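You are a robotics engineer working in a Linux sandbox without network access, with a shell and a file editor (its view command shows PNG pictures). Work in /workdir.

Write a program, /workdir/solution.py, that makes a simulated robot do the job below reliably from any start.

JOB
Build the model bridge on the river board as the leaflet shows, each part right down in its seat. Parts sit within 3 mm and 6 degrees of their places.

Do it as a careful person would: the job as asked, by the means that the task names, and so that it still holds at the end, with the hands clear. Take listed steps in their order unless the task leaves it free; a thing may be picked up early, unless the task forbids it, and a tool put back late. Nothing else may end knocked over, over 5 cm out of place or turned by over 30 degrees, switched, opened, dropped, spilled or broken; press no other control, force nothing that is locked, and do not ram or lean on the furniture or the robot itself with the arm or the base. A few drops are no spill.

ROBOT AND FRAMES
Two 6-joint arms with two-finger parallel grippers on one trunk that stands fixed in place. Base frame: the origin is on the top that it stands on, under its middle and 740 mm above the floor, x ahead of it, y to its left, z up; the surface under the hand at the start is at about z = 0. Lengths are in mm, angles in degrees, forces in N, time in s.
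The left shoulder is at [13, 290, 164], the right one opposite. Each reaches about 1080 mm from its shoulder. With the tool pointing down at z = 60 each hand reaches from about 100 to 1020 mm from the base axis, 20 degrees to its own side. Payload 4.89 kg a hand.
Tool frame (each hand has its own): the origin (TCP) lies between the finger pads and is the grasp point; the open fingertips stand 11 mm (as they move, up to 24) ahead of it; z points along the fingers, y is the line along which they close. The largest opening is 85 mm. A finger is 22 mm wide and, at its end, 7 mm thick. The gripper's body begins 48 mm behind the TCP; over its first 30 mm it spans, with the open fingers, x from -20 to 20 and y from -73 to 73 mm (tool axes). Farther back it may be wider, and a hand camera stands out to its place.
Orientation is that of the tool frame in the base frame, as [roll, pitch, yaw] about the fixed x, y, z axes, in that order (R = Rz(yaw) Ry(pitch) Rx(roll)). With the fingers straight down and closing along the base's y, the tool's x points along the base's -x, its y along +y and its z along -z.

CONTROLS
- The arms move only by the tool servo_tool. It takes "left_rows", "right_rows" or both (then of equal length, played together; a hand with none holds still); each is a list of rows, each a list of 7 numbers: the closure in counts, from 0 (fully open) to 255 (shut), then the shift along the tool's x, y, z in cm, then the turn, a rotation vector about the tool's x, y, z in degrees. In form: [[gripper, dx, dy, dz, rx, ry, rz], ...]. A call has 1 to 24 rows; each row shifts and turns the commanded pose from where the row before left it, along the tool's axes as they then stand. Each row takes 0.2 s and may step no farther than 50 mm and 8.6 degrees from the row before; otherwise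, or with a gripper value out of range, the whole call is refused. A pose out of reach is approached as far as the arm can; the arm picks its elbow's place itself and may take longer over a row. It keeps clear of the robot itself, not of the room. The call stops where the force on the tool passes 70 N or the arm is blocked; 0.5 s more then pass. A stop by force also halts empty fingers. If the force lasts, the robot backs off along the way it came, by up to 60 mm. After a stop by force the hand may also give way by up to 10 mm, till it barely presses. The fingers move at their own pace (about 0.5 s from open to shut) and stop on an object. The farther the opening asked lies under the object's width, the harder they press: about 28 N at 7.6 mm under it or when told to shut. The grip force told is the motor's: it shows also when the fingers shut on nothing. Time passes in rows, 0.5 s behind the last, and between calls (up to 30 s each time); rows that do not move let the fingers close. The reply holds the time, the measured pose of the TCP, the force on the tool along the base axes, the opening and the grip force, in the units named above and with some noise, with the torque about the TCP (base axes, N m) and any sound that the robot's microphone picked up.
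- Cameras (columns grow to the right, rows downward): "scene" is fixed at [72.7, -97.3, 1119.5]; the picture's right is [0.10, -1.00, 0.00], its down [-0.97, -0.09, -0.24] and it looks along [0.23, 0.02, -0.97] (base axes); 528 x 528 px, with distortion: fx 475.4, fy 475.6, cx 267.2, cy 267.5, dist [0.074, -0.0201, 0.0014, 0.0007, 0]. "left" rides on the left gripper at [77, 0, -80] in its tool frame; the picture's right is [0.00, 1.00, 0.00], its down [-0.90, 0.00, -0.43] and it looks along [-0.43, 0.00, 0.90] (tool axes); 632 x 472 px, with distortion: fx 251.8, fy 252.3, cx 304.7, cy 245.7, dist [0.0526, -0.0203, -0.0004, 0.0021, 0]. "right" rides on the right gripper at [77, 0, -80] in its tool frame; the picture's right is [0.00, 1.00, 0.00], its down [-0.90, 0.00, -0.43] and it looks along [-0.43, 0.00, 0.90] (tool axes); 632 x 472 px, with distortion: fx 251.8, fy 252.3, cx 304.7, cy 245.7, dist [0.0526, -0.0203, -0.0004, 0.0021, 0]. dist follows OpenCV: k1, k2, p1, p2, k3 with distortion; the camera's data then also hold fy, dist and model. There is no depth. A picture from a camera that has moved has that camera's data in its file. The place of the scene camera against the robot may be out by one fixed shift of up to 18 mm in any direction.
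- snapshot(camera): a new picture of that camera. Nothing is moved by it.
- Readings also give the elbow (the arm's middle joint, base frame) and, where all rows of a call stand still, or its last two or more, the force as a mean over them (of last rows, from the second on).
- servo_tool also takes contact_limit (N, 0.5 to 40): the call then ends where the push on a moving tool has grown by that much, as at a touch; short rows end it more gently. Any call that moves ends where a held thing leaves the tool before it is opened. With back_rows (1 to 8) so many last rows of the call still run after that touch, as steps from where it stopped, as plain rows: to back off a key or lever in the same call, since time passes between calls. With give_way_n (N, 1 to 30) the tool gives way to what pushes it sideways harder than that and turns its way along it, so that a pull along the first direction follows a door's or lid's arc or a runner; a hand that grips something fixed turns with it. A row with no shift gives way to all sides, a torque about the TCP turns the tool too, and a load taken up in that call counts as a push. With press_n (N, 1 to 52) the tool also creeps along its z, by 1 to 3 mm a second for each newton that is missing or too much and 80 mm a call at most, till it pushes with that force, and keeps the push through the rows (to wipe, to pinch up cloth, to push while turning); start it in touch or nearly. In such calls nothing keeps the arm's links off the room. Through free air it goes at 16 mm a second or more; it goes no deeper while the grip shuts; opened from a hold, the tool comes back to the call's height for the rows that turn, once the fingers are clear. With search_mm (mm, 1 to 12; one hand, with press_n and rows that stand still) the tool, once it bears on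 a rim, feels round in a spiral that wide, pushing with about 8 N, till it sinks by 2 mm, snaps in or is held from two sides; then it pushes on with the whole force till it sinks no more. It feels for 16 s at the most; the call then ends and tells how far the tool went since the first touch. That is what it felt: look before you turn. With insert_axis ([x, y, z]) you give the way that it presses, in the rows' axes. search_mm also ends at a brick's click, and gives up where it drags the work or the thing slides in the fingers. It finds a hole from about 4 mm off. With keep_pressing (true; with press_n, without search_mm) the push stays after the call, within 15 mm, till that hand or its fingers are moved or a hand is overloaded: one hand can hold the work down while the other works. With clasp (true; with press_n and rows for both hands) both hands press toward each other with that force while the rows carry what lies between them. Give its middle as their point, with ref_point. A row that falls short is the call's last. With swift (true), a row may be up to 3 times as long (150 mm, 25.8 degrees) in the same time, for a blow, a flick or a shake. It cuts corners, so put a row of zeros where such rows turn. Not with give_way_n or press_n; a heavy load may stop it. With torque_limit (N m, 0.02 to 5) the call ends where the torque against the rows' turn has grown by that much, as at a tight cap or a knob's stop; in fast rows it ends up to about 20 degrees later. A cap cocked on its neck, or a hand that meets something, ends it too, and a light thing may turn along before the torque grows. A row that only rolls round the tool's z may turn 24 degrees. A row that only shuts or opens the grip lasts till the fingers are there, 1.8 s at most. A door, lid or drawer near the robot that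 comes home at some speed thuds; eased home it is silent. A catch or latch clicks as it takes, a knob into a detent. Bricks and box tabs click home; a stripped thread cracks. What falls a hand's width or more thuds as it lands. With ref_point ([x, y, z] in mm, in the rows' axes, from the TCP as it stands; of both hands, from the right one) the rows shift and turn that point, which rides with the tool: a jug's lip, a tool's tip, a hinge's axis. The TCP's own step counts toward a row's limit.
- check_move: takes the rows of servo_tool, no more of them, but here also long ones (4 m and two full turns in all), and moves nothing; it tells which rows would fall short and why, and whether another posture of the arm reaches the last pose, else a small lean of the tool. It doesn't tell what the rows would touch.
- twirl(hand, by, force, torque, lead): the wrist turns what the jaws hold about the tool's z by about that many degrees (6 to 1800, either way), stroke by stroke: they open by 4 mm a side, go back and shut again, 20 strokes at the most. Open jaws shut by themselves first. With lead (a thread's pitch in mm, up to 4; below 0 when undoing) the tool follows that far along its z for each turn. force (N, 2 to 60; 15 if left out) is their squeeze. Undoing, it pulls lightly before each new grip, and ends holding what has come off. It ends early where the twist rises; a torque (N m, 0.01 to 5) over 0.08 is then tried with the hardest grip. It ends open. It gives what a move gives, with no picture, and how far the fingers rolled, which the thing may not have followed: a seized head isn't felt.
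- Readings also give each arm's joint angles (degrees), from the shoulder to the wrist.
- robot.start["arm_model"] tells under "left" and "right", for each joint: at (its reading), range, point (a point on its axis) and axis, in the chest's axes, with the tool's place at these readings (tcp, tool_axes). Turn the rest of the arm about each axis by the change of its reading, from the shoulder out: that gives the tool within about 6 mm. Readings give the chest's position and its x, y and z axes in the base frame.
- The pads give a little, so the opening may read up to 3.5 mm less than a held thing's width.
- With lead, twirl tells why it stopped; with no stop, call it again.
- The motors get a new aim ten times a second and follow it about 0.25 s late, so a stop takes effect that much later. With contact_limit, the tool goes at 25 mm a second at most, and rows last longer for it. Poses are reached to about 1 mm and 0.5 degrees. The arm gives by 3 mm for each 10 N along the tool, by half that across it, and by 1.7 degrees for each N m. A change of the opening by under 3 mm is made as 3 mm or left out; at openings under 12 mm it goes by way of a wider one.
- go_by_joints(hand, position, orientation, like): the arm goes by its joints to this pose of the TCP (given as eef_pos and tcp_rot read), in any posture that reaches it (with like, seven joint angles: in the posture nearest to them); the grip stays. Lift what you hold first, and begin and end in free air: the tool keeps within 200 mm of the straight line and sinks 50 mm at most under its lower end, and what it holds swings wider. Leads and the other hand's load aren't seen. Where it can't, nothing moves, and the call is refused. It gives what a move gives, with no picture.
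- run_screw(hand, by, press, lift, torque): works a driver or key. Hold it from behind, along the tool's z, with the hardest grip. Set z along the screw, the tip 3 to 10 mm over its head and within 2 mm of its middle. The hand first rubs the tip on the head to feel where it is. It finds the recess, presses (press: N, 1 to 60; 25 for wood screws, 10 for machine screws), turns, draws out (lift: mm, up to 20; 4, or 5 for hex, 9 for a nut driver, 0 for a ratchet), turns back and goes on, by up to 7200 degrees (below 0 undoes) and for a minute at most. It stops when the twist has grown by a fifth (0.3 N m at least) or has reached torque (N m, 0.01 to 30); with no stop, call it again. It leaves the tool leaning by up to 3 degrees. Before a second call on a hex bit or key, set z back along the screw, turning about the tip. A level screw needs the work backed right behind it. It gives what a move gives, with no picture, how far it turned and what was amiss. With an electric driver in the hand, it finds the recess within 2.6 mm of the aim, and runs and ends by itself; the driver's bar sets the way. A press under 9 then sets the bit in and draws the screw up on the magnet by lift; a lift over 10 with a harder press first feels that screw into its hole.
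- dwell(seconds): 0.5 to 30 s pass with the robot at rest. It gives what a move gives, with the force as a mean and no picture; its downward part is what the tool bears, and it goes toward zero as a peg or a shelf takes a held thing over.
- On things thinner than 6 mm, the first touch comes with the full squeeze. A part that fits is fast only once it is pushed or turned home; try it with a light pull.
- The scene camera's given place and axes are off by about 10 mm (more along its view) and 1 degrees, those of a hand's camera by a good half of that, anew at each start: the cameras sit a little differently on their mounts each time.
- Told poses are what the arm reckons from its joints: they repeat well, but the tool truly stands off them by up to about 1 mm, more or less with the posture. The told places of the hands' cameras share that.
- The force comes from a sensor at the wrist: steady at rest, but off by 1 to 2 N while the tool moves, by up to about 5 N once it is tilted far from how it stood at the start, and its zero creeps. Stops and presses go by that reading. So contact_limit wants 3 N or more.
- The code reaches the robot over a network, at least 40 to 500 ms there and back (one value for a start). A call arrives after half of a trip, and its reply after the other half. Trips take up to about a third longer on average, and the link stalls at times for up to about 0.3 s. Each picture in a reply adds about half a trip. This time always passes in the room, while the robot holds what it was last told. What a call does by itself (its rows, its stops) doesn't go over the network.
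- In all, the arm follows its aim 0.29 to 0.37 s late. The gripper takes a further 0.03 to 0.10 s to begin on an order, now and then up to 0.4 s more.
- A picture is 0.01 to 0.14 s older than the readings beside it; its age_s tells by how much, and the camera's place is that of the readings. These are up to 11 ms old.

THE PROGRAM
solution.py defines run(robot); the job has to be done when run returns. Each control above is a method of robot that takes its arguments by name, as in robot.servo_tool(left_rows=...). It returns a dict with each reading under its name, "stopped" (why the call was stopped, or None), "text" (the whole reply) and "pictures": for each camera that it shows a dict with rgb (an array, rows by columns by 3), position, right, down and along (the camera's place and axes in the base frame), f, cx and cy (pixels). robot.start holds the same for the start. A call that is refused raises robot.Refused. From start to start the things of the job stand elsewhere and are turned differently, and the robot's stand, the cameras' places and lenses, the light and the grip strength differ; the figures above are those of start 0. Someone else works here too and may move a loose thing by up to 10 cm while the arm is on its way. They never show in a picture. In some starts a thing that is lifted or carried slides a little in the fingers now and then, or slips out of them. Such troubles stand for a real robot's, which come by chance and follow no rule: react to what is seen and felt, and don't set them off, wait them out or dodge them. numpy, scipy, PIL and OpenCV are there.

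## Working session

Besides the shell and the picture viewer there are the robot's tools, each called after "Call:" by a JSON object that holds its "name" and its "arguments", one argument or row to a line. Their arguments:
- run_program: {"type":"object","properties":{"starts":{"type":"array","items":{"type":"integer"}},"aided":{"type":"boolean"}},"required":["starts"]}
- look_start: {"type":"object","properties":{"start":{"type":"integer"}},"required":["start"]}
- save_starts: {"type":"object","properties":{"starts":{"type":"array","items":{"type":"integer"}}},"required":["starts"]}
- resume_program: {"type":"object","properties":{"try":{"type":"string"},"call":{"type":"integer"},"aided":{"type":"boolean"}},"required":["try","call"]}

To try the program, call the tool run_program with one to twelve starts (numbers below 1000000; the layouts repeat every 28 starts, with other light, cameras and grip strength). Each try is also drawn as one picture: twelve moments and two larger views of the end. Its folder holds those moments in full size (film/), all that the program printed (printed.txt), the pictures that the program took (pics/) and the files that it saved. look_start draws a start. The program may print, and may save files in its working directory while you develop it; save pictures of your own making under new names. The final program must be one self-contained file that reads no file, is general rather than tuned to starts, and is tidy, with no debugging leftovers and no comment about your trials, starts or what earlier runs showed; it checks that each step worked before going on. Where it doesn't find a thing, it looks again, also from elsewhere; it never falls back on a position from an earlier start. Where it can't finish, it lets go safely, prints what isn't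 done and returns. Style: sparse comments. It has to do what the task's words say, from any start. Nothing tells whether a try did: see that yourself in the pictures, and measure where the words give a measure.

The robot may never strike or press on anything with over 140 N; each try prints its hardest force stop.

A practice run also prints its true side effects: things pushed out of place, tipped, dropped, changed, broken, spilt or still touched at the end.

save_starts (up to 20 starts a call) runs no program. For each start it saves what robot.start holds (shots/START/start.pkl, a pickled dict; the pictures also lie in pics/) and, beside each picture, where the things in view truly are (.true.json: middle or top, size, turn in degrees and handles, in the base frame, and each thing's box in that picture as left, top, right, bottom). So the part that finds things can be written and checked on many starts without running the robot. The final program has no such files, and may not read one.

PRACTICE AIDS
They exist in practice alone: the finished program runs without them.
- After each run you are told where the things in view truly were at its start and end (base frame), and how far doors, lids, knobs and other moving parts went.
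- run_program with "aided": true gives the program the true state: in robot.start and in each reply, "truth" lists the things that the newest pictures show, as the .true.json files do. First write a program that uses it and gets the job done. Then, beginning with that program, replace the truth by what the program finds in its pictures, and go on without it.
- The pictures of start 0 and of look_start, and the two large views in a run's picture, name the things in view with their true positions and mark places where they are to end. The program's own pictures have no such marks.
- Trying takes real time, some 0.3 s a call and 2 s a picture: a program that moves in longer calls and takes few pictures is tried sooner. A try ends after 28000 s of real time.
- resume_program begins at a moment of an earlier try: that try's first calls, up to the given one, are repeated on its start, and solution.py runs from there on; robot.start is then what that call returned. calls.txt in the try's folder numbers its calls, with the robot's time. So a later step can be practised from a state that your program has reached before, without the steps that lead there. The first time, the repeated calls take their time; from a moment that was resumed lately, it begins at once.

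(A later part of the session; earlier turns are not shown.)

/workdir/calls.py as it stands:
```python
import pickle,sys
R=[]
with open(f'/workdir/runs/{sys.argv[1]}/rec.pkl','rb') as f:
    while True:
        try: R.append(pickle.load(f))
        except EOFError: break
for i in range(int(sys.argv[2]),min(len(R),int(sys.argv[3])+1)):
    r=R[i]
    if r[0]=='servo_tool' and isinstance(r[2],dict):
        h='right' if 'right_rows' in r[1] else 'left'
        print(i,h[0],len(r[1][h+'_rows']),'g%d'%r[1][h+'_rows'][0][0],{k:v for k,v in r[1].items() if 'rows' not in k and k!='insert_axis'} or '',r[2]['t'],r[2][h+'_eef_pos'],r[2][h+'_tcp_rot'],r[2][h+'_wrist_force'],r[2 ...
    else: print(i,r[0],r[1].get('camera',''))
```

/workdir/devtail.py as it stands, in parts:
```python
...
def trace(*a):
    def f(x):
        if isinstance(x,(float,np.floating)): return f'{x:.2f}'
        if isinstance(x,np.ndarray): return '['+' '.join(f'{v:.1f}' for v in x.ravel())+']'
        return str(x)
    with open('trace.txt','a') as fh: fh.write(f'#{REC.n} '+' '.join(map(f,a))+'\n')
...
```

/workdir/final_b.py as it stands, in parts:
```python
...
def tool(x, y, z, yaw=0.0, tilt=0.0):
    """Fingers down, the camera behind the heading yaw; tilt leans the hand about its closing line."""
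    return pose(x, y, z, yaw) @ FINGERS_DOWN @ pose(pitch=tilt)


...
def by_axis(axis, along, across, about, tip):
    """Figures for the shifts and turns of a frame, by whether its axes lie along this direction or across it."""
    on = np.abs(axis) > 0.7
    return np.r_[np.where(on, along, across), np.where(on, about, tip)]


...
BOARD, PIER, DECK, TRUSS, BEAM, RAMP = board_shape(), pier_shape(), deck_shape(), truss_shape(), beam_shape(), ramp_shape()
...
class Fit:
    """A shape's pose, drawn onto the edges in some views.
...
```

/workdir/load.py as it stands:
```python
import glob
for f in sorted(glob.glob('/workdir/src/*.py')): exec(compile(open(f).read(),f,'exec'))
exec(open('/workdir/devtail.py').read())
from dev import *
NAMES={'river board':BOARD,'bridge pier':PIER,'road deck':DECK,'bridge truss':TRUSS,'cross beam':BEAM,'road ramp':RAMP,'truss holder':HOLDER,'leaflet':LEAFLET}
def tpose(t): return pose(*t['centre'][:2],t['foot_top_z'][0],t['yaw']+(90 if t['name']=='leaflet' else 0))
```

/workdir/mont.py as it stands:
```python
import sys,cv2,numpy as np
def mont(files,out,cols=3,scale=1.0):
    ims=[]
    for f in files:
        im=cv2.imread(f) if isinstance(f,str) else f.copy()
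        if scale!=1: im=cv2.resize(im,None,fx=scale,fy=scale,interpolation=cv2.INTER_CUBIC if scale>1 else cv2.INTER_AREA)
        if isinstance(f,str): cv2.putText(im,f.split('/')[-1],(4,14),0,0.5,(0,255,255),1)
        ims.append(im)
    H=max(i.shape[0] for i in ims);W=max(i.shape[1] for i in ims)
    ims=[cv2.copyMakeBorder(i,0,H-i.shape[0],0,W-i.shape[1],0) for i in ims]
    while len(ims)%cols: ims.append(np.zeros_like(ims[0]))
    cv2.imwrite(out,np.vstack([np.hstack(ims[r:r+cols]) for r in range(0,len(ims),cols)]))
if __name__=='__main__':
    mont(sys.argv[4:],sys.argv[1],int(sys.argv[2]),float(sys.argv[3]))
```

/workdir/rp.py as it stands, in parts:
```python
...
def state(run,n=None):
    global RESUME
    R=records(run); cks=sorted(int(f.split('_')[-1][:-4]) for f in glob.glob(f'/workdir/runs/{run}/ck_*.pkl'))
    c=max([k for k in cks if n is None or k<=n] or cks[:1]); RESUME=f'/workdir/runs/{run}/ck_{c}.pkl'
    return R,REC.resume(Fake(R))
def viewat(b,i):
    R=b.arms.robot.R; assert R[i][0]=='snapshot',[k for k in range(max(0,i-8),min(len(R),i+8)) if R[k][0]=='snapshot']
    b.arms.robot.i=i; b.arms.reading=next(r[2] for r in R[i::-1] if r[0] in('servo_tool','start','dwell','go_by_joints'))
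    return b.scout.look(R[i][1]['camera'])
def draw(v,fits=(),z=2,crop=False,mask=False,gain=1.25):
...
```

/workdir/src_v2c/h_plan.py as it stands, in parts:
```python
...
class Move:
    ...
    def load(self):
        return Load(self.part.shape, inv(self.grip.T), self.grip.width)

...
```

Call:
{"name": "run_program", "arguments": {
  "starts": [211,212,213,214,215,216,217,218,219,220,221,222]
}}

```text
start 211: the program ran to its end; ended at 547 s after 285 calls; force stops 0; side effects: none; picture: runs/052_start211/film.png
truly, at the start (base frame, mm): river board middle [204.0, 42.0, 10.0], turned -82.0 degrees; bridge pier middle [61.0, 258.0, 23.0], turned -117.0 degrees; road ramp middle [212.0, -306.0, 24.0], turned 26.0 degrees; bridge pier middle [357.0, 198.0, 23.0], turned 140.0 degrees; road ramp middle [344.0, -421.0, 24.0], turned 159.0 degrees; road deck middle [333.0, 415.0, 7.0], turned 3.0 degrees; bridge truss middle [349.0, 39.0, 48.0], turned -93.0 degrees; bridge truss middle [393.0, 37.0, 48.0], turned -93.0 degrees; cross beam middle [381.0, -136.0, 10.0], turned -57.0 degrees; cross beam middle [336.0, -329.0, 10.0], turned -47.0 degrees; cross beam middle [380.0, -279.0, 10.0], turned 92.0 degrees; leaflet middle [532.0, -91.0, 133.0], turned -88.0 degrees; truss holder middle [371.0, 38.0, 13.0], turned -93.0 degrees
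truly, at the end (base frame, mm): river board middle [204.0, 42.0, 10.0], turned -82.0 degrees; bridge pier middle [216.0, -45.0, 37.0], turned -82.0 degrees; road ramp middle [226.0, -116.0, 38.0], turned 98.0 degrees; bridge pier middle [192.0, 129.0, 37.0], turned 98.0 degrees; road ramp middle [183.0, 200.0, 38.0], turned -82.0 degrees; road deck middle [204.0, 42.0, 55.0], turned 98.0 degrees; bridge truss middle [226.0, 45.0, 89.0], turned -82.0 degrees; bridge truss middle [182.0, 39.0, 89.0], turned -82.0 degrees; cross beam middle [198.0, 83.0, 122.0], turned -82.0 degrees; cross beam middle [210.0, 0.0, 122.0], turned -83.0 degrees; cross beam middle [204.0, 41.0, 122.0], turned 98.0 degrees; truss holder middle [371.0, 38.0, 13.0], turned -93.0 degrees; leaflet middle [532.0, -91.0, 133.0], turned -88.0 degrees
The bridge is built.

start 212: the program ran to its end; ended at 486 s after 295 calls; force stops 0; side effects: none; picture: runs/052_start212/film.png
truly, at the start (base frame, mm): river board middle [243.0, 106.0, 10.0], turned -88.0 degrees; bridge pier middle [368.0, 221.0, 23.0], turned -154.0 degrees; road ramp middle [100.0, -147.0, 24.0], turned -130.0 degrees; road ramp middle [204.0, -275.0, 24.0], turned -148.0 degrees; road deck middle [370.0, 495.0, 7.0], turned 2.0 degrees; bridge truss middle [357.0, -18.0, 48.0], turned -104.0 degrees; bridge truss middle [399.0, -29.0, 48.0], turned -104.0 degrees; cross beam middle [335.0, -271.0, 10.0], turned 89.0 degrees; cross beam middle [300.0, -197.0, 10.0], turned -28.0 degrees; leaflet middle [552.0, 150.0, 133.0], turned -90.0 degrees; truss holder middle [378.0, -23.0, 13.0], turned -104.0 degrees
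truly, at the end (base frame, mm): river board middle [243.0, 105.0, 10.0], turned -89.0 degrees; bridge pier middle [241.0, 193.0, 37.0], turned -89.0 degrees; road ramp middle [239.0, 264.0, 38.0], turned -89.0 degrees; bridge pier middle [245.0, 17.0, 37.0], turned -89.0 degrees; road ramp middle [247.0, -54.0, 38.0], turned 91.0 degrees; road deck middle [244.0, 105.0, 55.0], turned -89.0 degrees; bridge truss middle [222.0, 105.0, 89.0], turned -89.0 degrees; bridge truss middle [266.0, 106.0, 89.0], turned -89.0 degrees; cross beam middle [243.0, 147.0, 122.0], turned -89.0 degrees; cross beam middle [245.0, 64.0, 122.0], turned 92.0 degrees; cross beam middle [244.0, 105.0, 122.0], turned -88.0 degrees; truss holder middle [378.0, -23.0, 13.0], turned -104.0 degrees; leaflet middle [552.0, 150.0, 133.0], turned -90.0 degrees
The bridge is built.

start 213: the program ran to its end; ended at 478 s after 275 calls; force stops 0; side effects: none; picture: runs/052_start213/film.png
truly, at the start (base frame, mm): river board middle [228.0, 31.0, 10.0], turned -79.0 degrees; bridge pier middle [362.0, 167.0, 23.0], turned -4.0 degrees; road ramp middle [134.0, -271.0, 24.0], turned -19.0 degrees; bridge pier middle [414.0, 268.0, 23.0], turned -123.0 degrees; road ramp middle [218.0, -445.0, 24.0], turned 80.0 degrees; road deck middle [364.0, 437.0, 7.0], turned -19.0 degrees; bridge truss middle [377.0, 31.0, 48.0], turned -89.0 degrees; bridge truss middle [421.0, 32.0, 48.0], turned -89.0 degrees; cross beam middle [375.0, -268.0, 10.0], turned -80.0 degrees; cross beam middle [379.0, -362.0, 10.0], turned 16.0 degrees; cross beam middle [544.0, -284.0, 10.0], turned 159.0 degrees; leaflet middle [601.0, 100.0, 133.0], turned -92.0 degrees; truss holder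 middle [399.0, 31.0, 13.0], turned -89.0 degrees
truly, at the end (base frame, mm): river board middle [228.0, 31.0, 10.0], turned -79.0 degrees; bridge pier middle [244.0, -56.0, 37.0], turned -79.0 degrees; road ramp middle [198.0, 187.0, 38.0], turned -79.0 degrees; bridge pier middle [211.0, 117.0, 37.0], turned -79.0 degrees; road ramp middle [257.0, -126.0, 38.0], turned 101.0 degrees; road deck middle [227.0, 30.0, 55.0], turned -79.0 degrees; bridge truss middle [249.0, 34.0, 89.0], turned -79.0 degrees; bridge truss middle [205.0, 26.0, 89.0], turned -79.0 degrees; cross beam middle [227.0, 30.0, 122.0], turned -79.0 degrees; cross beam middle [234.0, -11.0, 122.0], turned 101.0 degrees; cross beam middle [219.0, 71.0, 122.0], turned 101.0 degrees; truss holder middle [399.0, 31.0, 13.0], turned -89.0 degrees; leaflet middle [601.0, 100.0, 133.0], turned -92.0 degrees
The bridge is built.

start 214: the program ran to its end; ended at 509 s after 321 calls; force stops 0; side effects: none; picture: runs/052_start214/film.png
truly, at the start (base frame, mm): river board middle [294.0, 33.0, 10.0], turned -89.0 degrees; bridge pier middle [400.0, 486.0, 23.0], turned -2.0 degrees; bridge pier middle [447.0, 351.0, 23.0], turned 133.0 degrees; road ramp middle [140.0, -170.0, 24.0], turned 79.0 degrees; road deck middle [269.0, 353.0, 7.0], turned -1.0 degrees; bridge truss middle [417.0, 2.0, 48.0], turned -92.0 degrees; bridge truss middle [461.0, 0.0, 48.0], turned -92.0 degrees; cross beam middle [449.0, 177.0, 10.0], turned -157.0 degrees; cross beam middle [226.0, -306.0, 10.0], turned -167.0 degrees; cross beam middle [404.0, -256.0, 10.0], turned 163.0 degrees; leaflet middle [597.0, 17.0, 133.0], turned -91.0 degrees; truss holder middle [439.0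, 1.0, 13.0], turned -92.0 degrees
truly, at the end (base frame, mm): river board middle [294.0, 34.0, 10.0], turned -89.0 degrees; bridge pier middle [293.0, 121.0, 37.0], turned -89.0 degrees; road ramp middle [292.0, 193.0, 38.0], turned -89.0 degrees; bridge pier middle [295.0, -55.0, 37.0], turned 91.0 degrees; road ramp middle [296.0, -126.0, 38.0], turned 91.0 degrees; road deck middle [295.0, 33.0, 55.0], turned -89.0 degrees; bridge truss middle [273.0, 32.0, 89.0], turned -89.0 degrees; bridge truss middle [317.0, 33.0, 89.0], turned -89.0 degrees; cross beam middle [294.0, 74.0, 122.0], turned -89.0 degrees; cross beam middle [295.0, 32.0, 122.0], turned -89.0 degrees; cross beam middle [295.0, -9.0, 122.0], turned 90.0 degrees; truss holder middle [439.0, 1.0, 13.0], turned -92.0 degrees; leaflet middle [597.0, 17.0, 133.0], turned -91.0 degrees
the pier is no longer where it was
The bridge is built.

start 215: the program ran to its end; ended at 490 s after 292 calls; force stops 0; side effects: none; picture: runs/052_start215/film.png
truly, at the start (base frame, mm): river board middle [268.0, 54.0, 10.0], turned -97.0 degrees; bridge pier middle [410.0, 189.0, 23.0], turned -97.0 degrees; road ramp middle [525.0, -234.0, 24.0], turned -27.0 degrees; bridge pier middle [221.0, 333.0, 23.0], turned 89.0 degrees; road ramp middle [287.0, -423.0, 24.0], turned 180.0 degrees; road deck middle [224.0, 449.0, 7.0], turned 178.0 degrees; bridge truss middle [395.0, 18.0, 48.0], turned -89.0 degrees; bridge truss middle [439.0, 19.0, 48.0], turned -89.0 degrees; cross beam middle [310.0, -256.0, 10.0], turned -137.0 degrees; cross beam middle [410.0, -191.0, 10.0], turned -41.0 degrees; cross beam middle [402.0, -307.0, 10.0], turned 32.0 degrees; leaflet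 middle [596.0, 83.0, 133.0], turned -89.0 degrees; truss holder middle [417.0, 18.0, 13.0], turned -89.0 degrees
truly, at the end (base frame, mm): river board middle [269.0, 55.0, 10.0], turned -97.0 degrees; bridge pier middle [280.0, 143.0, 37.0], turned -97.0 degrees; road ramp middle [288.0, 214.0, 38.0], turned -97.0 degrees; bridge pier middle [259.0, -32.0, 37.0], turned 83.0 degrees; road ramp middle [250.0, -103.0, 38.0], turned 83.0 degrees; road deck middle [270.0, 55.0, 55.0], turned -97.0 degrees; bridge truss middle [248.0, 58.0, 89.0], turned -97.0 degrees; bridge truss middle [292.0, 53.0, 89.0], turned -97.0 degrees; cross beam middle [265.0, 14.0, 122.0], turned -97.0 degrees; cross beam middle [275.0, 97.0, 122.0], turned -97.0 degrees; cross beam middle [270.0, 56.0, 122.0], turned 83.0 degrees; truss holder middle [416.0, 18.0, 13.0], turned -89.0 degrees; leaflet middle [596.0, 83.0, 133.0], turned -89.0 degrees
The bridge is built.

start 216: the program ran to its end; ended at 432 s after 277 calls; force stops 0; side effects: none; picture: runs/052_start216/film.png
truly, at the start (base frame, mm): river board middle [225.0, 70.0, 10.0], turned -90.0 degrees; bridge pier middle [89.0, 241.0, 23.0], turned -158.0 degrees; road ramp middle [420.0, -260.0, 24.0], turned -121.0 degrees; bridge pier middle [335.0, 329.0, 23.0], turned -41.0 degrees; road ramp middle [289.0, -325.0, 24.0], turned -107.0 degrees; road deck middle [424.0, 475.0, 7.0], turned 157.0 degrees; bridge truss middle [355.0, 74.0, 48.0], turned -110.0 degrees; bridge truss middle [396.0, 59.0, 48.0], turned -110.0 degrees; cross beam middle [401.0, 201.0, 10.0], turned 9.0 degrees; cross beam middle [87.0, -195.0, 10.0], turned -63.0 degrees; cross beam middle [374.0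, -80.0, 10.0], turned 94.0 degrees; leaflet middle [546.0, 121.0, 133.0], turned -89.0 degrees; truss holder middle [375.0, 66.0, 13.0], turned -110.0 degrees
truly, at the end (base frame, mm): river board middle [226.0, 70.0, 10.0], turned -90.0 degrees; bridge pier middle [225.0, -18.0, 37.0], turned -90.0 degrees; road ramp middle [225.0, -89.0, 38.0], turned 90.0 degrees; bridge pier middle [226.0, 158.0, 37.0], turned -90.0 degrees; road ramp middle [227.0, 229.0, 38.0], turned -90.0 degrees; road deck middle [226.0, 70.0, 55.0], turned 89.0 degrees; bridge truss middle [248.0, 70.0, 89.0], turned -91.0 degrees; bridge truss middle [204.0, 70.0, 89.0], turned -91.0 degrees; cross beam middle [226.0, 112.0, 122.0], turned 90.0 degrees; cross beam middle [226.0, 70.0, 122.0], turned -91.0 degrees; cross beam middle [225.0, 28.0, 122.0], turned 89.0 degrees; truss holder middle [375.0, 66.0, 13.0], turned -110.0 degrees; leaflet middle [546.0, 121.0, 133.0], turned -89.0 degrees
The bridge is built.

start 217: the program ran to its end; ended at 492 s after 297 calls; force stops 0; side effects: none; picture: runs/052_start217/film.png
truly, at the start (base frame, mm): river board middle [139.0, -3.0, 10.0], turned 93.0 degrees; bridge pier middle [194.0, 359.0, 23.0], turned -34.0 degrees; road ramp middle [309.0, -269.0, 24.0], turned -123.0 degrees; bridge pier middle [280.0, 235.0, 23.0], turned 146.0 degrees; road ramp middle [493.0, -326.0, 24.0], turned 59.0 degrees; road deck middle [425.0, 375.0, 7.0], turned 128.0 degrees; bridge truss middle [351.0, -14.0, 48.0], turned -104.0 degrees; bridge truss middle [394.0, -25.0, 48.0], turned -104.0 degrees; cross beam middle [322.0, 127.0, 10.0], turned -65.0 degrees; cross beam middle [317.0, -153.0, 10.0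], turned 171.0 degrees; cross beam middle [444.0, -422.0, 10.0], turned 76.0 degrees; leaflet middle [576.0, 1.0, 133.0], turned -92.0 degrees; truss holder middle [373.0, -19.0, 13.0], turned -104.0 degrees
truly, at the end (base frame, mm): river board middle [140.0, -4.0, 10.0], turned 93.0 degrees; bridge pier middle [145.0, -91.0, 37.0], turned -87.0 degrees; road ramp middle [131.0, 156.0, 38.0], turned -87.0 degrees; bridge pier middle [135.0, 85.0, 37.0], turned 93.0 degrees; road ramp middle [149.0, -163.0, 38.0], turned 93.0 degrees; road deck middle [140.0, -3.0, 55.0], turned 93.0 degrees; bridge truss middle [119.0, -4.0, 89.0], turned -87.0 degrees; bridge truss middle [163.0, -2.0, 89.0], turned -87.0 degrees; cross beam middle [139.0, 39.0, 122.0], turned -87.0 degrees; cross beam middle [141.0, -2.0, 122.0], turned 93.0 degrees; cross beam middle [143.0, -44.0, 122.0], turned 93.0 degrees; truss holder middle [373.0, -19.0, 13.0], turned -104.0 degrees
The bridge is built.

start 218: the program ran to its end; ended at 641 s after 330 calls; force stops 0; side effects: none; picture: runs/052_start218/film.png
truly, at the start (base frame, mm): river board middle [216.0, 43.0, 10.0], turned -92.0 degrees; bridge pier middle [178.0, 355.0, 23.0], turned 85.0 degrees; road ramp middle [369.0, -176.0, 24.0], turned -18.0 degrees; bridge pier middle [443.0, 312.0, 23.0], turned -100.0 degrees; road ramp middle [197.0, -380.0, 24.0], turned 16.0 degrees; road deck middle [320.0, 468.0, 7.0], turned 22.0 degrees; bridge truss middle [346.0, 113.0, 48.0], turned -119.0 degrees; bridge truss middle [384.0, 91.0, 48.0], turned -119.0 degrees; cross beam middle [464.0, -304.0, 10.0], turned -177.0 degrees; cross beam middle [409.0, -32.0, 10.0], turned -162.0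 degrees; cross beam middle [387.0, -252.0, 10.0], turned 66.0 degrees; leaflet middle [560.0, 63.0, 133.0], turned -91.0 degrees; truss holder middle [365.0, 102.0, 13.0], turned -119.0 degrees
truly, at the end (base frame, mm): river board middle [217.0, 44.0, 10.0], turned -92.0 degrees; bridge pier middle [213.0, -45.0, 37.0], turned 88.0 degrees; road ramp middle [211.0, -116.0, 38.0], turned 88.0 degrees; bridge pier middle [220.0, 131.0, 37.0], turned -92.0 degrees; road ramp middle [223.0, 203.0, 38.0], turned -92.0 degrees; road deck middle [216.0, 43.0, 55.0], turned 88.0 degrees; bridge truss middle [194.0, 45.0, 89.0], turned -92.0 degrees; bridge truss middle [238.0, 43.0, 89.0], turned -92.0 degrees; cross beam middle [217.0, 44.0, 122.0], turned -92.0 degrees; cross beam middle [218.0, 86.0, 122.0], turned -92.0 degrees; cross beam middle [214.0, 2.0, 122.0], turned 88.0 degrees; truss holder middle [365.0, 102.0, 13.0], turned -119.0 degrees; leaflet middle [560.0, 63.0, 133.0], turned -91.0 degrees
The bridge is built.

start 219: the program ran to its end; ended at 921 s after 469 calls; force stops 0; side effects: none; picture: runs/052_start219/film.png
truly, at the start (base frame, mm): river board middle [198.0, 103.0, 10.0], turned -91.0 degrees; bridge pier middle [279.0, 374.0, 23.0], turned 59.0 degrees; road ramp middle [373.0, -309.0, 24.0], turned -114.0 degrees; bridge pier middle [374.0, 379.0, 23.0], turned 57.0 degrees; road ramp middle [149.0, -283.0, 24.0], turned 50.0 degrees; road deck middle [377.0, 472.0, 7.0], turned -3.0 degrees; bridge truss middle [332.0, 175.0, 48.0], turned -92.0 degrees; bridge truss middle [376.0, 173.0, 48.0], turned -92.0 degrees; cross beam middle [306.0, -59.0, 10.0], turned 160.0 degrees; cross beam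 middle [470.0, -211.0, 10.0], turned 119.0 degrees; cross beam middle [276.0, -221.0, 10.0], turned -101.0 degrees; antler piece middle [265.0, 599.0, 56.0], turned -90.0 degrees; moose muzzle middle [265.0, 637.0, 38.0], turned -90.0 degrees; fir sapling middle [265.0, 675.0, 44.0], turned -90.0 degrees; moose scarf middle [265.0, 713.0, 43.0], turned -90.0 degrees; slotted holder middle [265.0, 675.0, 13.0], turned -90.0 degrees
truly, at the end (base frame, mm): river board middle [198.0, 103.0, 10.0], turned -91.0 degrees; bridge pier middle [200.0, 191.0, 37.0], turned 89.0 degrees; road ramp middle [201.0, 263.0, 38.0], turned -91.0 degrees; bridge pier middle [197.0, 15.0, 37.0], turned 89.0 degrees; road ramp middle [196.0, -56.0, 38.0], turned 89.0 degrees; road deck middle [199.0, 103.0, 55.0], turned 89.0 degrees; bridge truss middle [177.0, 103.0, 89.0], turned -91.0 degrees; bridge truss middle [221.0, 102.0, 89.0], turned -91.0 degrees; cross beam middle [200.0, 144.0, 122.0], turned 89.0 degrees; cross beam middle [199.0, 103.0, 122.0], turned 89.0 degrees; cross beam middle [198.0, 61.0, 122.0], turned -91.0 degrees; truss holder middle [354.0, 174.0, 13.0], turned -92.0 degrees; leaflet middle [551.0, 76.0, 133.0], turned -87.0 degrees
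the pier slipped out of the left hand
the pier slipped out of the left hand
the pier would not go into its seat
the deck was not gripped
The bridge is built.

start 220: the program ran to its end; ended at 462 s after 276 calls; force stops 0; side effects: none; picture: runs/052_start220/film.png
truly, at the start (base frame, mm): river board middle [275.0, 20.0, 10.0], turned -90.0 degrees; bridge pier middle [476.0, 396.0, 23.0], turned -12.0 degrees; road ramp middle [207.0, -300.0, 24.0], turned -177.0 degrees; bridge pier middle [325.0, 316.0, 23.0], turned 5.0 degrees; road ramp middle [235.0, -411.0, 24.0], turned 25.0 degrees; road deck middle [238.0, 411.0, 7.0], turned 10.0 degrees; bridge truss middle [402.0, -63.0, 48.0], turned -107.0 degrees; bridge truss middle [444.0, -76.0, 48.0], turned -107.0 degrees; cross beam middle [502.0, -320.0, 10.0], turned 11.0 degrees; cross beam middle [434.0, -222.0, 10.0], turned 83.0 degrees; leaflet middle [602.0, 41.0, 133.0], turned -92.0 degrees; truss holder middle [423.0, -70.0, 13.0], turned -107.0 degrees
truly, at the end (base frame, mm): river board middle [276.0, 22.0, 10.0], turned -90.0 degrees; bridge pier middle [276.0, -66.0, 37.0], turned -90.0 degrees; road ramp middle [276.0, 181.0, 38.0], turned -90.0 degrees; bridge pier middle [277.0, 110.0, 37.0], turned 90.0 degrees; road ramp middle [276.0, -137.0, 38.0], turned 90.0 degrees; road deck middle [276.0, 23.0, 55.0], turned 90.0 degrees; bridge truss middle [254.0, 23.0, 89.0], turned -90.0 degrees; bridge truss middle [298.0, 23.0, 89.0], turned -90.0 degrees; cross beam middle [277.0, 65.0, 122.0], turned -90.0 degrees; cross beam middle [277.0, 23.0, 122.0], turned 90.0 degrees; cross beam middle [276.0, -19.0, 122.0], turned 90.0 degrees; truss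 holder middle [423.0, -70.0, 13.0], turned -107.0 degrees; leaflet middle [602.0, 41.0, 133.0], turned -92.0 degrees
The bridge is built.

start 221: the program ran to its end; ended at 581 s after 322 calls; force stops 0; side effects: none; picture: runs/052_start221/film.png
truly, at the start (base frame, mm): river board middle [274.0, 13.0, 10.0], turned -91.0 degrees; bridge pier middle [62.0, 183.0, 23.0], turned -45.0 degrees; bridge pier middle [220.0, 332.0, 23.0], turned -164.0 degrees; road ramp middle [301.0, -279.0, 24.0], turned -154.0 degrees; road deck middle [289.0, 489.0, 7.0], turned 4.0 degrees; bridge truss middle [398.0, 26.0, 48.0], turned -78.0 degrees; bridge truss middle [441.0, 35.0, 48.0], turned -78.0 degrees; cross beam middle [428.0, 208.0, 10.0], turned 3.0 degrees; cross beam middle [500.0, -205.0, 10.0], turned -12.0 degrees; cross beam middle [452.0, -242.0, 10.0], turned 159.0 degrees; leaflet middle [596.0, 107.0, 133.0], turned -90.0 degrees; truss holder middle [419.0, 30.0, 13.0], turned -78.0 degrees
truly, at the end (base frame, mm): river board middle [274.0, 13.0, 10.0], turned -92.0 degrees; bridge pier middle [276.0, 101.0, 37.0], turned -92.0 degrees; road ramp middle [279.0, 173.0, 38.0], turned -92.0 degrees; bridge pier middle [271.0, -75.0, 37.0], turned -92.0 degrees; road ramp middle [269.0, -146.0, 38.0], turned 88.0 degrees; road deck middle [273.0, 13.0, 55.0], turned 88.0 degrees; bridge truss middle [295.0, 13.0, 89.0], turned -92.0 degrees; bridge truss middle [251.0, 14.0, 89.0], turned -92.0 degrees; cross beam middle [275.0, 55.0, 122.0], turned 88.0 degrees; cross beam middle [273.0, 14.0, 122.0], turned -92.0 degrees; cross beam middle [272.0, -29.0, 122.0], turned 88.0 degrees; truss holder middle [419.0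, 30.0, 13.0], turned -78.0 degrees; leaflet middle [596.0, 107.0, 133.0], turned -90.0 degrees
The bridge is built.

start 222: the program ran to its end; ended at 655 s after 393 calls; force stops 0; side effects: none; picture: runs/052_start222/film.png
truly, at the start (base frame, mm): river board middle [245.0, -381.0, 10.0], turned -89.0 degrees; bridge pier middle [462.0, -161.0, 23.0], turned 3.0 degrees; road ramp middle [127.0, -758.0, 24.0], turned 122.0 degrees; bridge pier middle [347.0, -167.0, 23.0], turned -58.0 degrees; road ramp middle [251.0, -852.0, 24.0], turned -86.0 degrees; road deck middle [344.0, -9.0, 7.0], turned 144.0 degrees; bridge truss middle [367.0, -452.0, 48.0], turned -81.0 degrees; bridge truss middle [411.0, -446.0, 48.0], turned -81.0 degrees; cross beam middle [402.0, -207.0, 10.0], turned 176.0 degrees; cross beam middle [338.0, -697.0, 10.0], turned 120.0 degrees; cross beam middle [416.0, -645.0, 10.0], turned 5.0 degrees; antler piece middle [315.0, 149.0, 56.0], turned -90.0 degrees; leaflet middle [608.0, -383.0, 133.0], turned -91.0 degrees; moose muzzle middle [315.0, 187.0, 38.0], turned -90.0 degrees
truly, at the end (base frame, mm): river board middle [245.0, -381.0, 10.0], turned -90.0 degrees; bridge pier middle [245.0, -469.0, 37.0], turned 90.0 degrees; road ramp middle [244.0, -222.0, 38.0], turned -90.0 degrees; bridge pier middle [244.0, -293.0, 37.0], turned -90.0 degrees; road ramp middle [246.0, -541.0, 38.0], turned 90.0 degrees; road deck middle [244.0, -381.0, 55.0], turned 90.0 degrees; bridge truss middle [222.0, -381.0, 89.0], turned -90.0 degrees; bridge truss middle [266.0, -381.0, 89.0], turned -90.0 degrees; cross beam middle [244.0, -381.0, 122.0], turned 90.0 degrees; cross beam middle [244.0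, -339.0, 122.0], turned -90.0 degrees; cross beam middle [244.0, -423.0, 122.0], turned -90.0 degrees; truss holder middle [389.0, -449.0, 13.0], turned -81.0 degrees; leaflet middle [604.0, 490.0, 133.0], turned -90.0 degrees; leaflet middle [608.0, -383.0, 133.0], turned -91.0 degrees; moose scarf middle [315.0, 263.0, 43.0], turned -90.0 degrees
The bridge is built.
```

```bash
cd /workdir && awk '/found deck/{f=1} f' runs/052_start219/trace.txt | grep -v CHECKPOINT | grep -v " site " | cut -c1-190 | head -90
```

```text
#32 found deck [376.4 471.4] 177.33 0.61 0.70 1.00
#32 found ramp [371.7 -309.7] -112.66 0.73 0.77 1.00
#32 found ramp [147.8 -283.3] 49.23 0.68 0.89 1.00
#32 found beam [305.7 -59.9] 159.96 0.70 0.88 1.00
#32 found beam [274.8 -221.7] 78.94 0.74 0.92 1.00
#32 found pier [278.2 373.8] 59.17 0.72 0.86 1.00
#32 found pier [373.0 378.1] 56.47 0.61 0.90 1.00
#34 lookout left [390.0 390.0 325.0] 60.00
#37 lookout right [390.0 -260.0 325.0] 300.00
#38 leaflet [657.6 81.0] 0.16 0.67 0.00
#38 found beam [468.3 -211.5] 118.46 0.85 0.95 1.00
#38   chart pier left 1.50 True True 39
#38 move pier left 1.50 [280.1 372.6 37.5] 149.18 9.84 44 to [198.3 190.6 14.0] True
#42 confirm pier 0.67 0.93 1.00 194 [0.2 -1.9 1.3 0.2 -0.1 -0.6]
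#45 took False 24.00 [-0.2 0.0 0.4 -0.2 0.1 -0.1] [-0.1 -0.3 1.9]
#48 STOP stopped in row 12 (left hand): the held thing left the tool; the commanded pose is now the measured one
#49 SETBACK the pier slipped out of the left hand 89.50 [319.3 322.8 143.2]
#61 examined pier [305.1 339.7 33.9] 4 0.61 0.96 4.00 [306.5 339.3 -0.6 -0.0 -0.1 22.3]
#61   chart pier left 1.58 True True 39
#61 move pier left 1.58 [373.0 378.1 35.8] 146.47 0.04 44 to [196.4 14.6 14.0] True
#66 confirm pier 0.60 0.89 1.00 174 [0.6 -1.6 1.1 0.1 -0.0 0.9]
#69 took False 24.00 [-0.1 -0.4 0.5 0.2 -0.2 0.1] [-0.2 -0.5 1.5]
#75  held False 157 0.73 43.62 [-0.4 -0.4 0.0 -0.0 0.2 -0.3] swung 0.79 50.00 [-0.4 -0.9 0.2 -1.2 0.3 -0.3]
#78  held False 156 0.65 34.86 [-0.2 0.1 0.1 -0.0 0.2 0.1] swung 0.67 37.42 [-0.3 -0.7 0.7 -0.7 0.4 0.2]
#80  down [-0.3 -0.7 1.1 0.0 0.2 0.0] [-0.7 0.1 1.9] True
#81  press [-0.4 -0.8 0.9 0.0 0.1 0.0] [0.6 1.0 7.1] False
#84 SEATED pier 172 0.69 [-0.0 -0.2 -0.2 -0.2 -0.1 0.1] 0.69 [0.1 -0.9 0.7 -0.7 -0.4 0.1] 161.80
#84   rise pier -0.08 -0.28
#84   chart pier left 1.67 True True 38
#84 move pier left 1.67 [307.4 337.0 36.8] 292.35 9.98 44 to [198.6 189.8 14.0] True
#88 confirm pier 0.66 0.96 1.00 151 [0.2 0.3 1.6 0.4 0.2 -0.1]
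#91 took False 24.00 [-0.2 0.5 -0.1 -0.1 -0.1 0.1] [0.0 -0.8 2.2]
#94 STOP stopped in row 11 (left hand): the held thing left the tool; the commanded pose is now the measured one
#95 SETBACK the pier slipped out of the left hand 184.20 [198.7 244.8 78.5]
#98 SEATED pier 208 0.56 [0.0 0.4 0.2 0.8 0.3 -0.4] 0.61 [1.1 0.8 4.8 0.9 1.9 -0.5] 188.50
#98   rise pier 0.71 -0.24
#101 SEATED pier 183 0.43 [-0.5 -1.3 0.1 -1.8 0.6 0.4] 0.60 [-0.9 -2.6 -0.5 -4.0 1.1 1.2] 192.90
#101   rise pier 1.06 -0.97
#113 examined pier [205.1 254.8 33.9] 4 0.63 0.71 4.00 [207.8 251.0 17.8 -3.6 -7.0 66.8]
#113   chart pier left 1.66 True True 39
#113 move pier left 1.66 [205.2 249.6 55.1] 337.28 5.03 44 to [198.2 189.8 14.1] True
#117 confirm pier 0.66 0.86 1.00 610 [-0.1 -0.1 0.1 -0.1 0.3 -0.1]
#120 took False 24.00 [-0.7 0.2 0.1 -0.1 -0.1 0.2] [-0.4 -0.5 2.4]
#124  held False 131 0.48 15.27 [0.2 -0.3 0.2 0.0 0.3 0.5] swung 0.58 27.96 [0.2 1.2 2.3 1.7 0.3 0.4]
#128  felt [0.1 -0.4 -0.8 0.2 0.1 0.1] [-0.9 1.9 14.8]
#131  held True 139 0.44 12.55 [0.1 0.1 -0.2 0.0 0.5 0.8] slid 0.44 12.60 [0.1 0.1 -0.2 0.0 0.5 0.8]
#133  down [0.2 -0.2 4.5 -0.4 -0.2 -0.1] [-1.4 0.3 1.3] True
#134  press [0.3 -0.1 4.0 -0.5 -0.0 0.2] [-0.8 -0.3 6.8] False
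#138  felt [0.3 1.1 -0.5 0.3 0.1 -0.2] [-2.7 2.2 14.8]
#141  held True 138 0.50 17.21 [0.1 0.4 -0.1 0.0 0.0 0.1] slid 0.50 17.14 [0.1 0.4 -0.1 0.0 0.0 0.1]
#143  down [0.4 0.5 5.1 -0.2 -0.3 -0.1] [-1.2 0.6 2.6] True
#144  press [0.5 0.3 4.9 -0.2 -0.4 0.1] [-0.5 1.9 6.9] False
#148  felt [0.2 0.2 -0.1 0.4 0.2 -0.4] [-3.0 1.4 15.7]
#151  held True 139 0.50 17.31 [-0.0 -0.1 -0.1 0.0 -0.0 -0.1] slid 0.50 17.28 [-0.0 -0.1 -0.1 0.0 -0.0 -0.1]
#153  down [0.7 1.3 4.6 -0.2 0.2 0.2] [-1.2 1.2 1.0] True
#154  press [0.7 1.3 4.3 -0.3 0.1 0.2] [-0.3 2.9 6.8] False
#158  felt [-0.8 -0.6 -0.0 0.2 0.2 -0.0] [-2.0 0.9 14.5]
#161  held True 139 0.46 14.25 [0.1 -0.3 -0.2 0.0 -0.1 0.1] slid 0.46 14.09 [0.1 -0.3 -0.2 0.0 -0.1 0.1]
#163  down [0.9 1.6 5.7 0.0 -0.4 0.2] [-0.6 0.7 2.3] True
#164  press [0.6 1.4 5.5 0.1 -0.3 0.0] [0.0 1.4 7.1] False
#168  felt [-0.1 -1.5 -0.7 -0.3 0.3 0.0] [-1.3 -0.1 13.9]
#171  held True 139 0.44 12.52 [0.1 0.4 -0.2 0.0 0.0 0.2] slid 0.44 12.41 [0.1 0.4 -0.2 0.0 0.0 0.2]
#173  down [0.6 1.2 5.8 -0.1 -0.5 0.3] [-0.6 -0.0 2.7] True
#174  press [0.6 1.1 5.6 0.2 -0.6 0.3] [-0.2 0.9 7.0] False
#178  felt [0.3 -0.1 -0.1 -0.1 0.5 -0.2] [-2.9 2.2 14.8]
#181  held True 139 0.47 14.71 [0.0 0.0 -0.1 0.0 -0.1 -0.1] slid 0.47 14.71 [0.0 0.0 -0.1 0.0 -0.1 -0.1]
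#183  down [0.3 0.4 6.4 -0.1 -0.1 -0.2] [-1.1 -0.3 1.9] True
#184  press [0.1 0.3 6.2 -0.2 0.0 -0.2] [0.1 1.6 7.8] False
#185 SETBACK the pier would not go into its seat 346.20 None
#190 laid pier [320.6 320.3 0.8 -0.5 0.5 91.9] 0.64
#195 SEATED pier 203 0.52 [0.2 0.7 0.3 1.6 0.1 -0.6] 0.55 [2.6 1.9 8.2 3.2 2.0 -1.4] 364.60
#195   rise pier 1.02 -0.54
#198 SEATED pier 183 0.54 [-0.3 0.0 0.8 1.2 0.1 -0.8] 0.59 [2.1 1.3 6.5 1.2 -1.0 -0.9] 368.90
#198   rise pier 1.44 0.21
#198   chart pier right 2.20 True True 17
#198 move pier right 2.20 [320.5 320.6 35.9] 181.85 0.00 44 to [197.4 190.2 14.4] True
#205 confirm pier 0.67 0.95 1.00 195 [-0.2 0.2 0.6 -0.2 0.1 -1.4]
#208 took False 24.00 [-1.4 0.4 -1.9 0.2 -0.2 -0.1] [-0.2 -0.1 0.2]
#212  held False 158 0.45 14.97 [-0.0 -0.2 0.1 -0.0 -0.1 0.1] swung 0.48 18.49 [-0.2 -1.5 0.8 -1.3 0.2 0.1]
#215  held False 157 0.65 35.56 [0.2 -0.5 0.1 -0.0 -0.3 -0.2] swung 0.69 39.67 [0.2 -1.4 0.9 -0.7 -0.3 -0.2]
#217  down [0.3 -1.1 5.1 -0.3 -0.1 -0.4] [0.2 0.6 -0.6] True
#218  press [0.8 -1.2 0.6 -0.3 -0.1 -0.2] [-2.2 1.2 7.0] False
#221   still pier 185 0.67 [-0.7 0.2 -0.7 -0.2 -0.2 0.2] 0.67 [-2.0 0.8 -1.8 -0.1 -0.2 0.1] 412.10
#221   rise pier -0.51 -0.83
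#221 SEATED pier 176 0.72 [-0.2 -0.4 -0.0 -0.5 0.7 -0.3] 0.72 [-0.4 -1.0 0.7 -0.9 1.0 -0.2] 412.10
#221   rise pier 0.37 -0.39
#221   chart deck left 1.65 True True 38
#221 move deck left 1.65 [376.4 471.3 21.3] 177.33 0.24 78 to [197.0 103.0 48.6] True
#229 confirm deck 0.79 0.79 1.00 330 [-1.4 0.4 0.6 0.2 0.2 -0.0]
#231 took True 78.30 [0.8 0.9 5.2 -0.0 0.2 0.1] [-1.2 -1.0 4.1]
```

```bash
cd /workdir && export OMP_NUM_THREADS=1 OPENBLAS_NUM_THREADS=1 && grep -n "note" devtail.py | head -5; cat > t_p.py <<'E'
exec(open('/workdir/rp.py').read())
from mont import mont
run='052_start219'
R,b=state(run,113)
notes=[]
with open(f'/workdir/runs/{run}/notes.pkl','rb') as f:
    while True:
        try: notes.append(pickle.load(f))
        except EOFError: break
ims=[]
for n in notes:
    if n[0] in (78,124,131,161):
        i,hand,name,LT,mount,site,built,level=n[0],*(n[1] if len(n)==2 else n[1:])
        v=viewat(b,i)
        f=Fit([v],PIER,v.tool@LT,by_axis(LT[1,:3],0.3,0.6,0.03,0.4),[],held=True)
        g=Fit([v],BOARD,site,(0.1,)*6,[])
        ims.append(draw(v,[f,g],z=3,gain=1.5)[330:1130,560:1300])
mont(ims,'m0.png',2,0.8)
E
python t_p.py; grep " site " runs/052_start219/trace.txt | head -22 | cut -c1-100
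```

```text
29:    def note(self,*a):
30:        with open('notes.pkl','ab') as fh: pickle.dump((self.n,*a),fh)
#75  site 322 0.86 [-0.9 -0.4 0.0 0.0 0.2 -0.0]
#78  site 522 0.85 [-0.0 -0.0 0.0 -0.0 -0.0 -0.0]
#84  site 449 0.73 [0.1 0.2 0.0 0.1 -0.1 -0.0]
#98  site 392 0.65 [0.9 -0.1 0.3 -0.0 -0.1 -0.0]
#101  site 569 0.74 [-0.9 0.3 -0.2 -0.0 0.1 0.1]
#124  site 191 0.84 [0.7 -0.5 0.3 0.0 -0.0 -0.0]
#131  site 395 0.79 [-0.0 0.3 0.0 0.0 -0.0 0.0]
#141  site 207 0.83 [-0.0 0.6 -0.0 0.0 0.0 0.1]
#151  site 209 0.83 [-0.2 -0.2 -0.1 0.0 0.0 0.0]
#161  site 207 0.83 [0.3 0.0 0.3 0.0 -0.0 0.0]
#171  site 207 0.83 [-0.1 0.2 -0.1 -0.0 -0.0 -0.0]
#181  site 207 0.83 [0.1 -0.2 -0.2 0.0 0.0 0.0]
#195  site 395 0.63 [-0.2 -0.0 -0.1 -0.0 -0.0 -0.1]
#198  site 569 0.76 [-0.1 0.6 0.1 0.0 0.0 0.0]
#212  site 220 0.84 [0.4 -0.7 -0.0 -0.1 0.1 0.1]
#215  site 441 0.81 [-0.1 0.0 -0.0 0.0 0.0 -0.0]
#221  site 607 0.69 [0.3 0.2 0.3 0.0 0.1 0.1]
#270  site 151 0.67 [0.1 -0.8 -0.0 0.2 0.1 -0.0]
#273  site 227 0.67 [0.0 0.4 -0.6 0.1 -0.1 -0.1]
#279  site 507 0.80 [-0.2 -0.0 0.7 -0.1 -0.1 0.0]
#291  site 292 0.84 [-0.6 0.7 -0.0 0.2 -0.0 -0.1]
#294  site 517 0.84 [-0.0 0.1 -0.1 0.1 0.0 0.0]
```

View /workdir/m0.png

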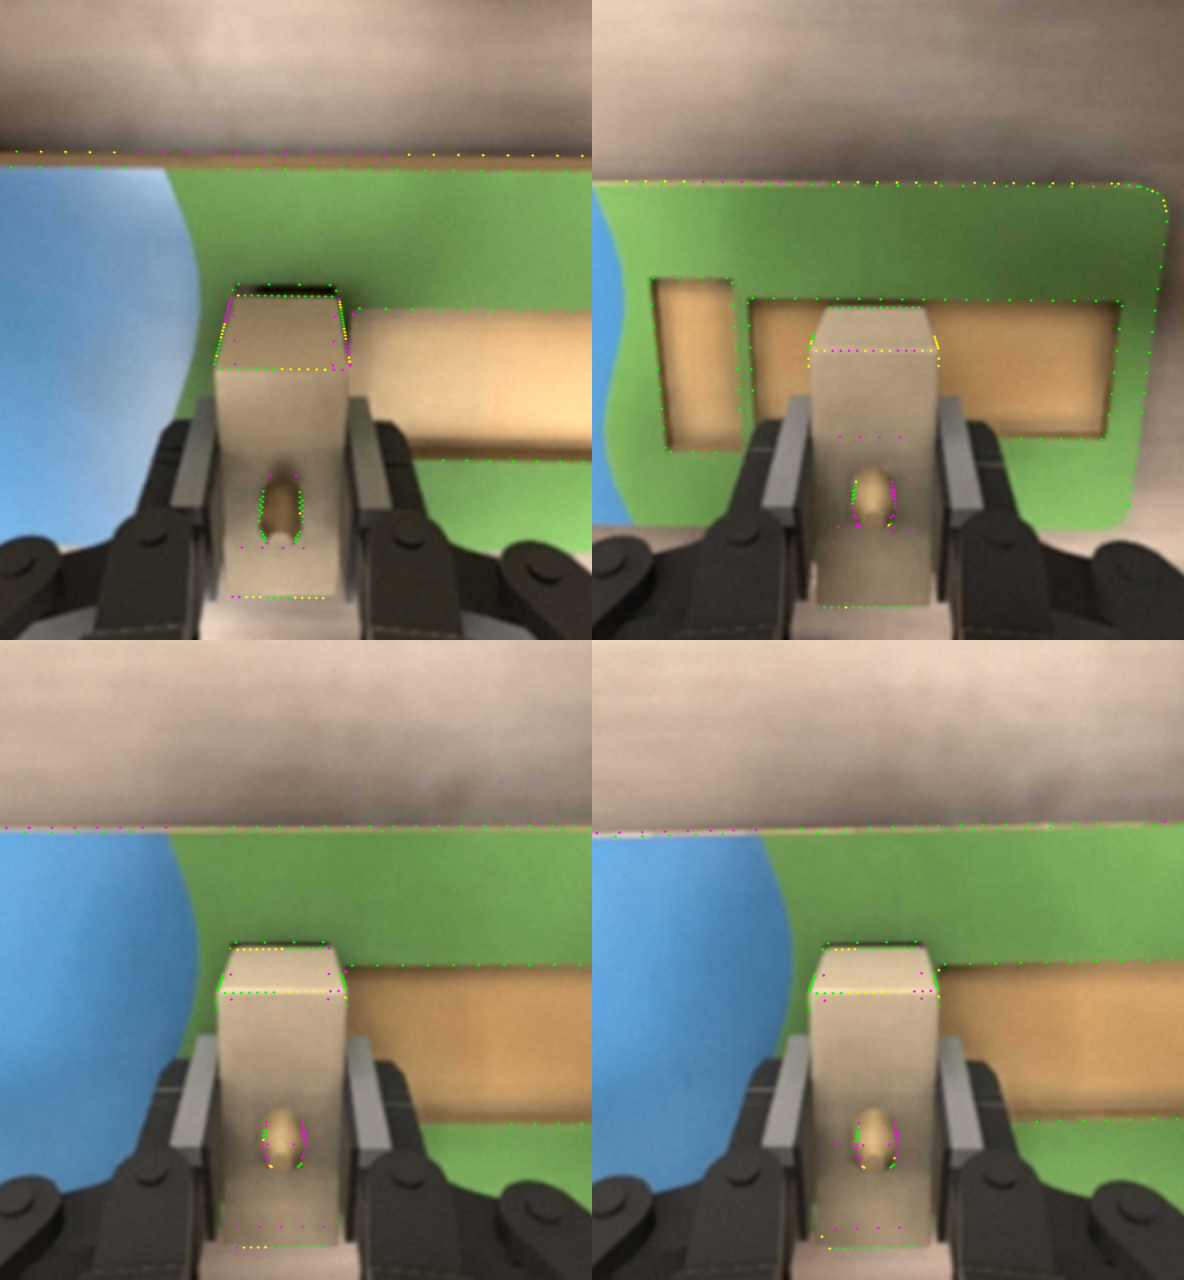

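```bash
cd /workdir && cat > t_dn.py <<'E'
import glob,re,numpy as np,collections,sys
S=collections.defaultdict(list); tries=collections.Counter(); fails=collections.Counter()
for f in sorted(sum((glob.glob(f'runs/{r}_*/trace.txt') for r in sys.argv[1:]),[])):
    shape=None;k=0;sq=False;felt=0
    for l in open(f):
        w=l.split()
        if w[1]=='move': shape=w[2];k=0;felt=0
        if w[1]=='felt': felt+=1
        if w[1]=='down':
            v=np.array(re.findall(r'\[(.*?)\]',l)[0].split(),float); k+=1
            if k<=2 and shape in('pier','beam','deck'): S[shape,bool(felt)].append(v[:2])
        if w[1]=='press':
            v=np.array(re.findall(r'\[(.*?)\]',l)[0].split(),float); tries[shape,k]+=1; fails[shape,k]+=v[2]>=2.2
for k,v in sorted(S.items()): v=np.array(v); print(k,len(v),'rms',np.sqrt((v**2).mean(0)).round(2),'max',np.abs(v).max(0))
print({k:f'{fails[k]}/{tries[k]}' for k in sorted(tries)})
E
python t_dn.py 046 047 049 051 052; python calls.py 052_start219 152 164 | cut -c1-170
```

```text
('beam', False) 149 rms [0.39 0.47] max [1.1 1.4]
('beam', True) 2 rms [0.58 1.08] max [0.8 1.5]
('deck', False) 46 rms [0.38 0.54] max [1.  1.6]
('deck', True) 5 rms [0.6  0.26] max [0.8 0.4]
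('pier', False) 81 rms [0.39 0.62] max [1.1 2.1]
('pier', True) 31 rms [0.32 0.33] max [0.8 0.9]
{('beam', 1): '1/150', ('beam', 2): '0/1', ('deck', 1): '1/50', ('deck', 2): '0/1', ('pier', 1): '13/99', ('pier', 2): '1/13', ('pier', 3): '1/1', ('pier', 4): '1/1', ('pier', 5): '1/1', ('pier', 6): '1/1', ('ramp', 1): '1/100', ('ramp', 2): '0/1', ('truss', 1): '13/100', ('truss', 2): '2/13', ('truss', 3): '0/2'}
152 l 1 g255  285.6 [200.0, 190.2, 61.1] [179.3, -10.0, 178.3] [-0.3, -0.6, 1.6] 24.0  
153 l 6 g255 {'contact_limit': 3.5} 287.6 [199.9, 190.0, 55.6] [179.3, -9.9, 178.5] [-1.2, -1.2, 1.0] 24.0 stopped in row 5 (le 
154 l 4 g255 {'press_n': 9} 289.4 [199.8, 190.0, 55.4] [179.2, -9.8, 178.5] [-2.9, 0.0, 6.8] 24.0  
155 l 3 g255  291.0 [200.0, 189.8, 63.4] [179.3, -9.9, 178.3] [-0.3, -0.9, 0.7] 24.0  
156 l 4 g255  292.9 [199.6, 159.0, 70.6] [179.3, -10.0, 178.3] [-0.1, 0.4, 0.9] 24.0  
157 l 15 g255 {'contact_limit': 3.5} 295.6 [199.8, 159.1, 57.7] [179.3, -10.0, 178.3] [0.4, -0.8, 2.1] 24.0 stopped in row 9 (le 
158 l 4 g255 {'press_n': 18} 297.4 [200.2, 158.6, 57.0] [179.4, -10.3, 178.2] [-2.5, 0.9, 16.7] 24.0  
159 l 3 g255  298.9 [199.1, 159.5, 64.9] [178.8, -10.1, 178.4] [-0.5, -1.0, 0.2] 24.0  
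160 l 9 g255 {'contact_limit': 6} 301.7 [198.7, 189.5, 64.2] [178.8, -10.1, 178.4] [-0.5, -1.6, 1.3] 24.0  
161 snapshot left
162 l 1 g255  304.0 [197.0, 189.9, 62.1] [178.8, -10.0, 178.4] [-0.3, -1.9, 1.1] 24.0  
163 l 6 g255 {'contact_limit': 3.5} 305.9 [196.4, 190.2, 57.2] [178.8, -10.1, 178.4] [-0.7, -0.6, 2.3] 24.0 stopped in row 5 (le 
164 l 4 g255 {'press_n': 9} 307.7 [196.6, 190.0, 57.0] [178.9, -10.2, 178.2] [-1.7, 0.1, 8.5] 24.0  
```

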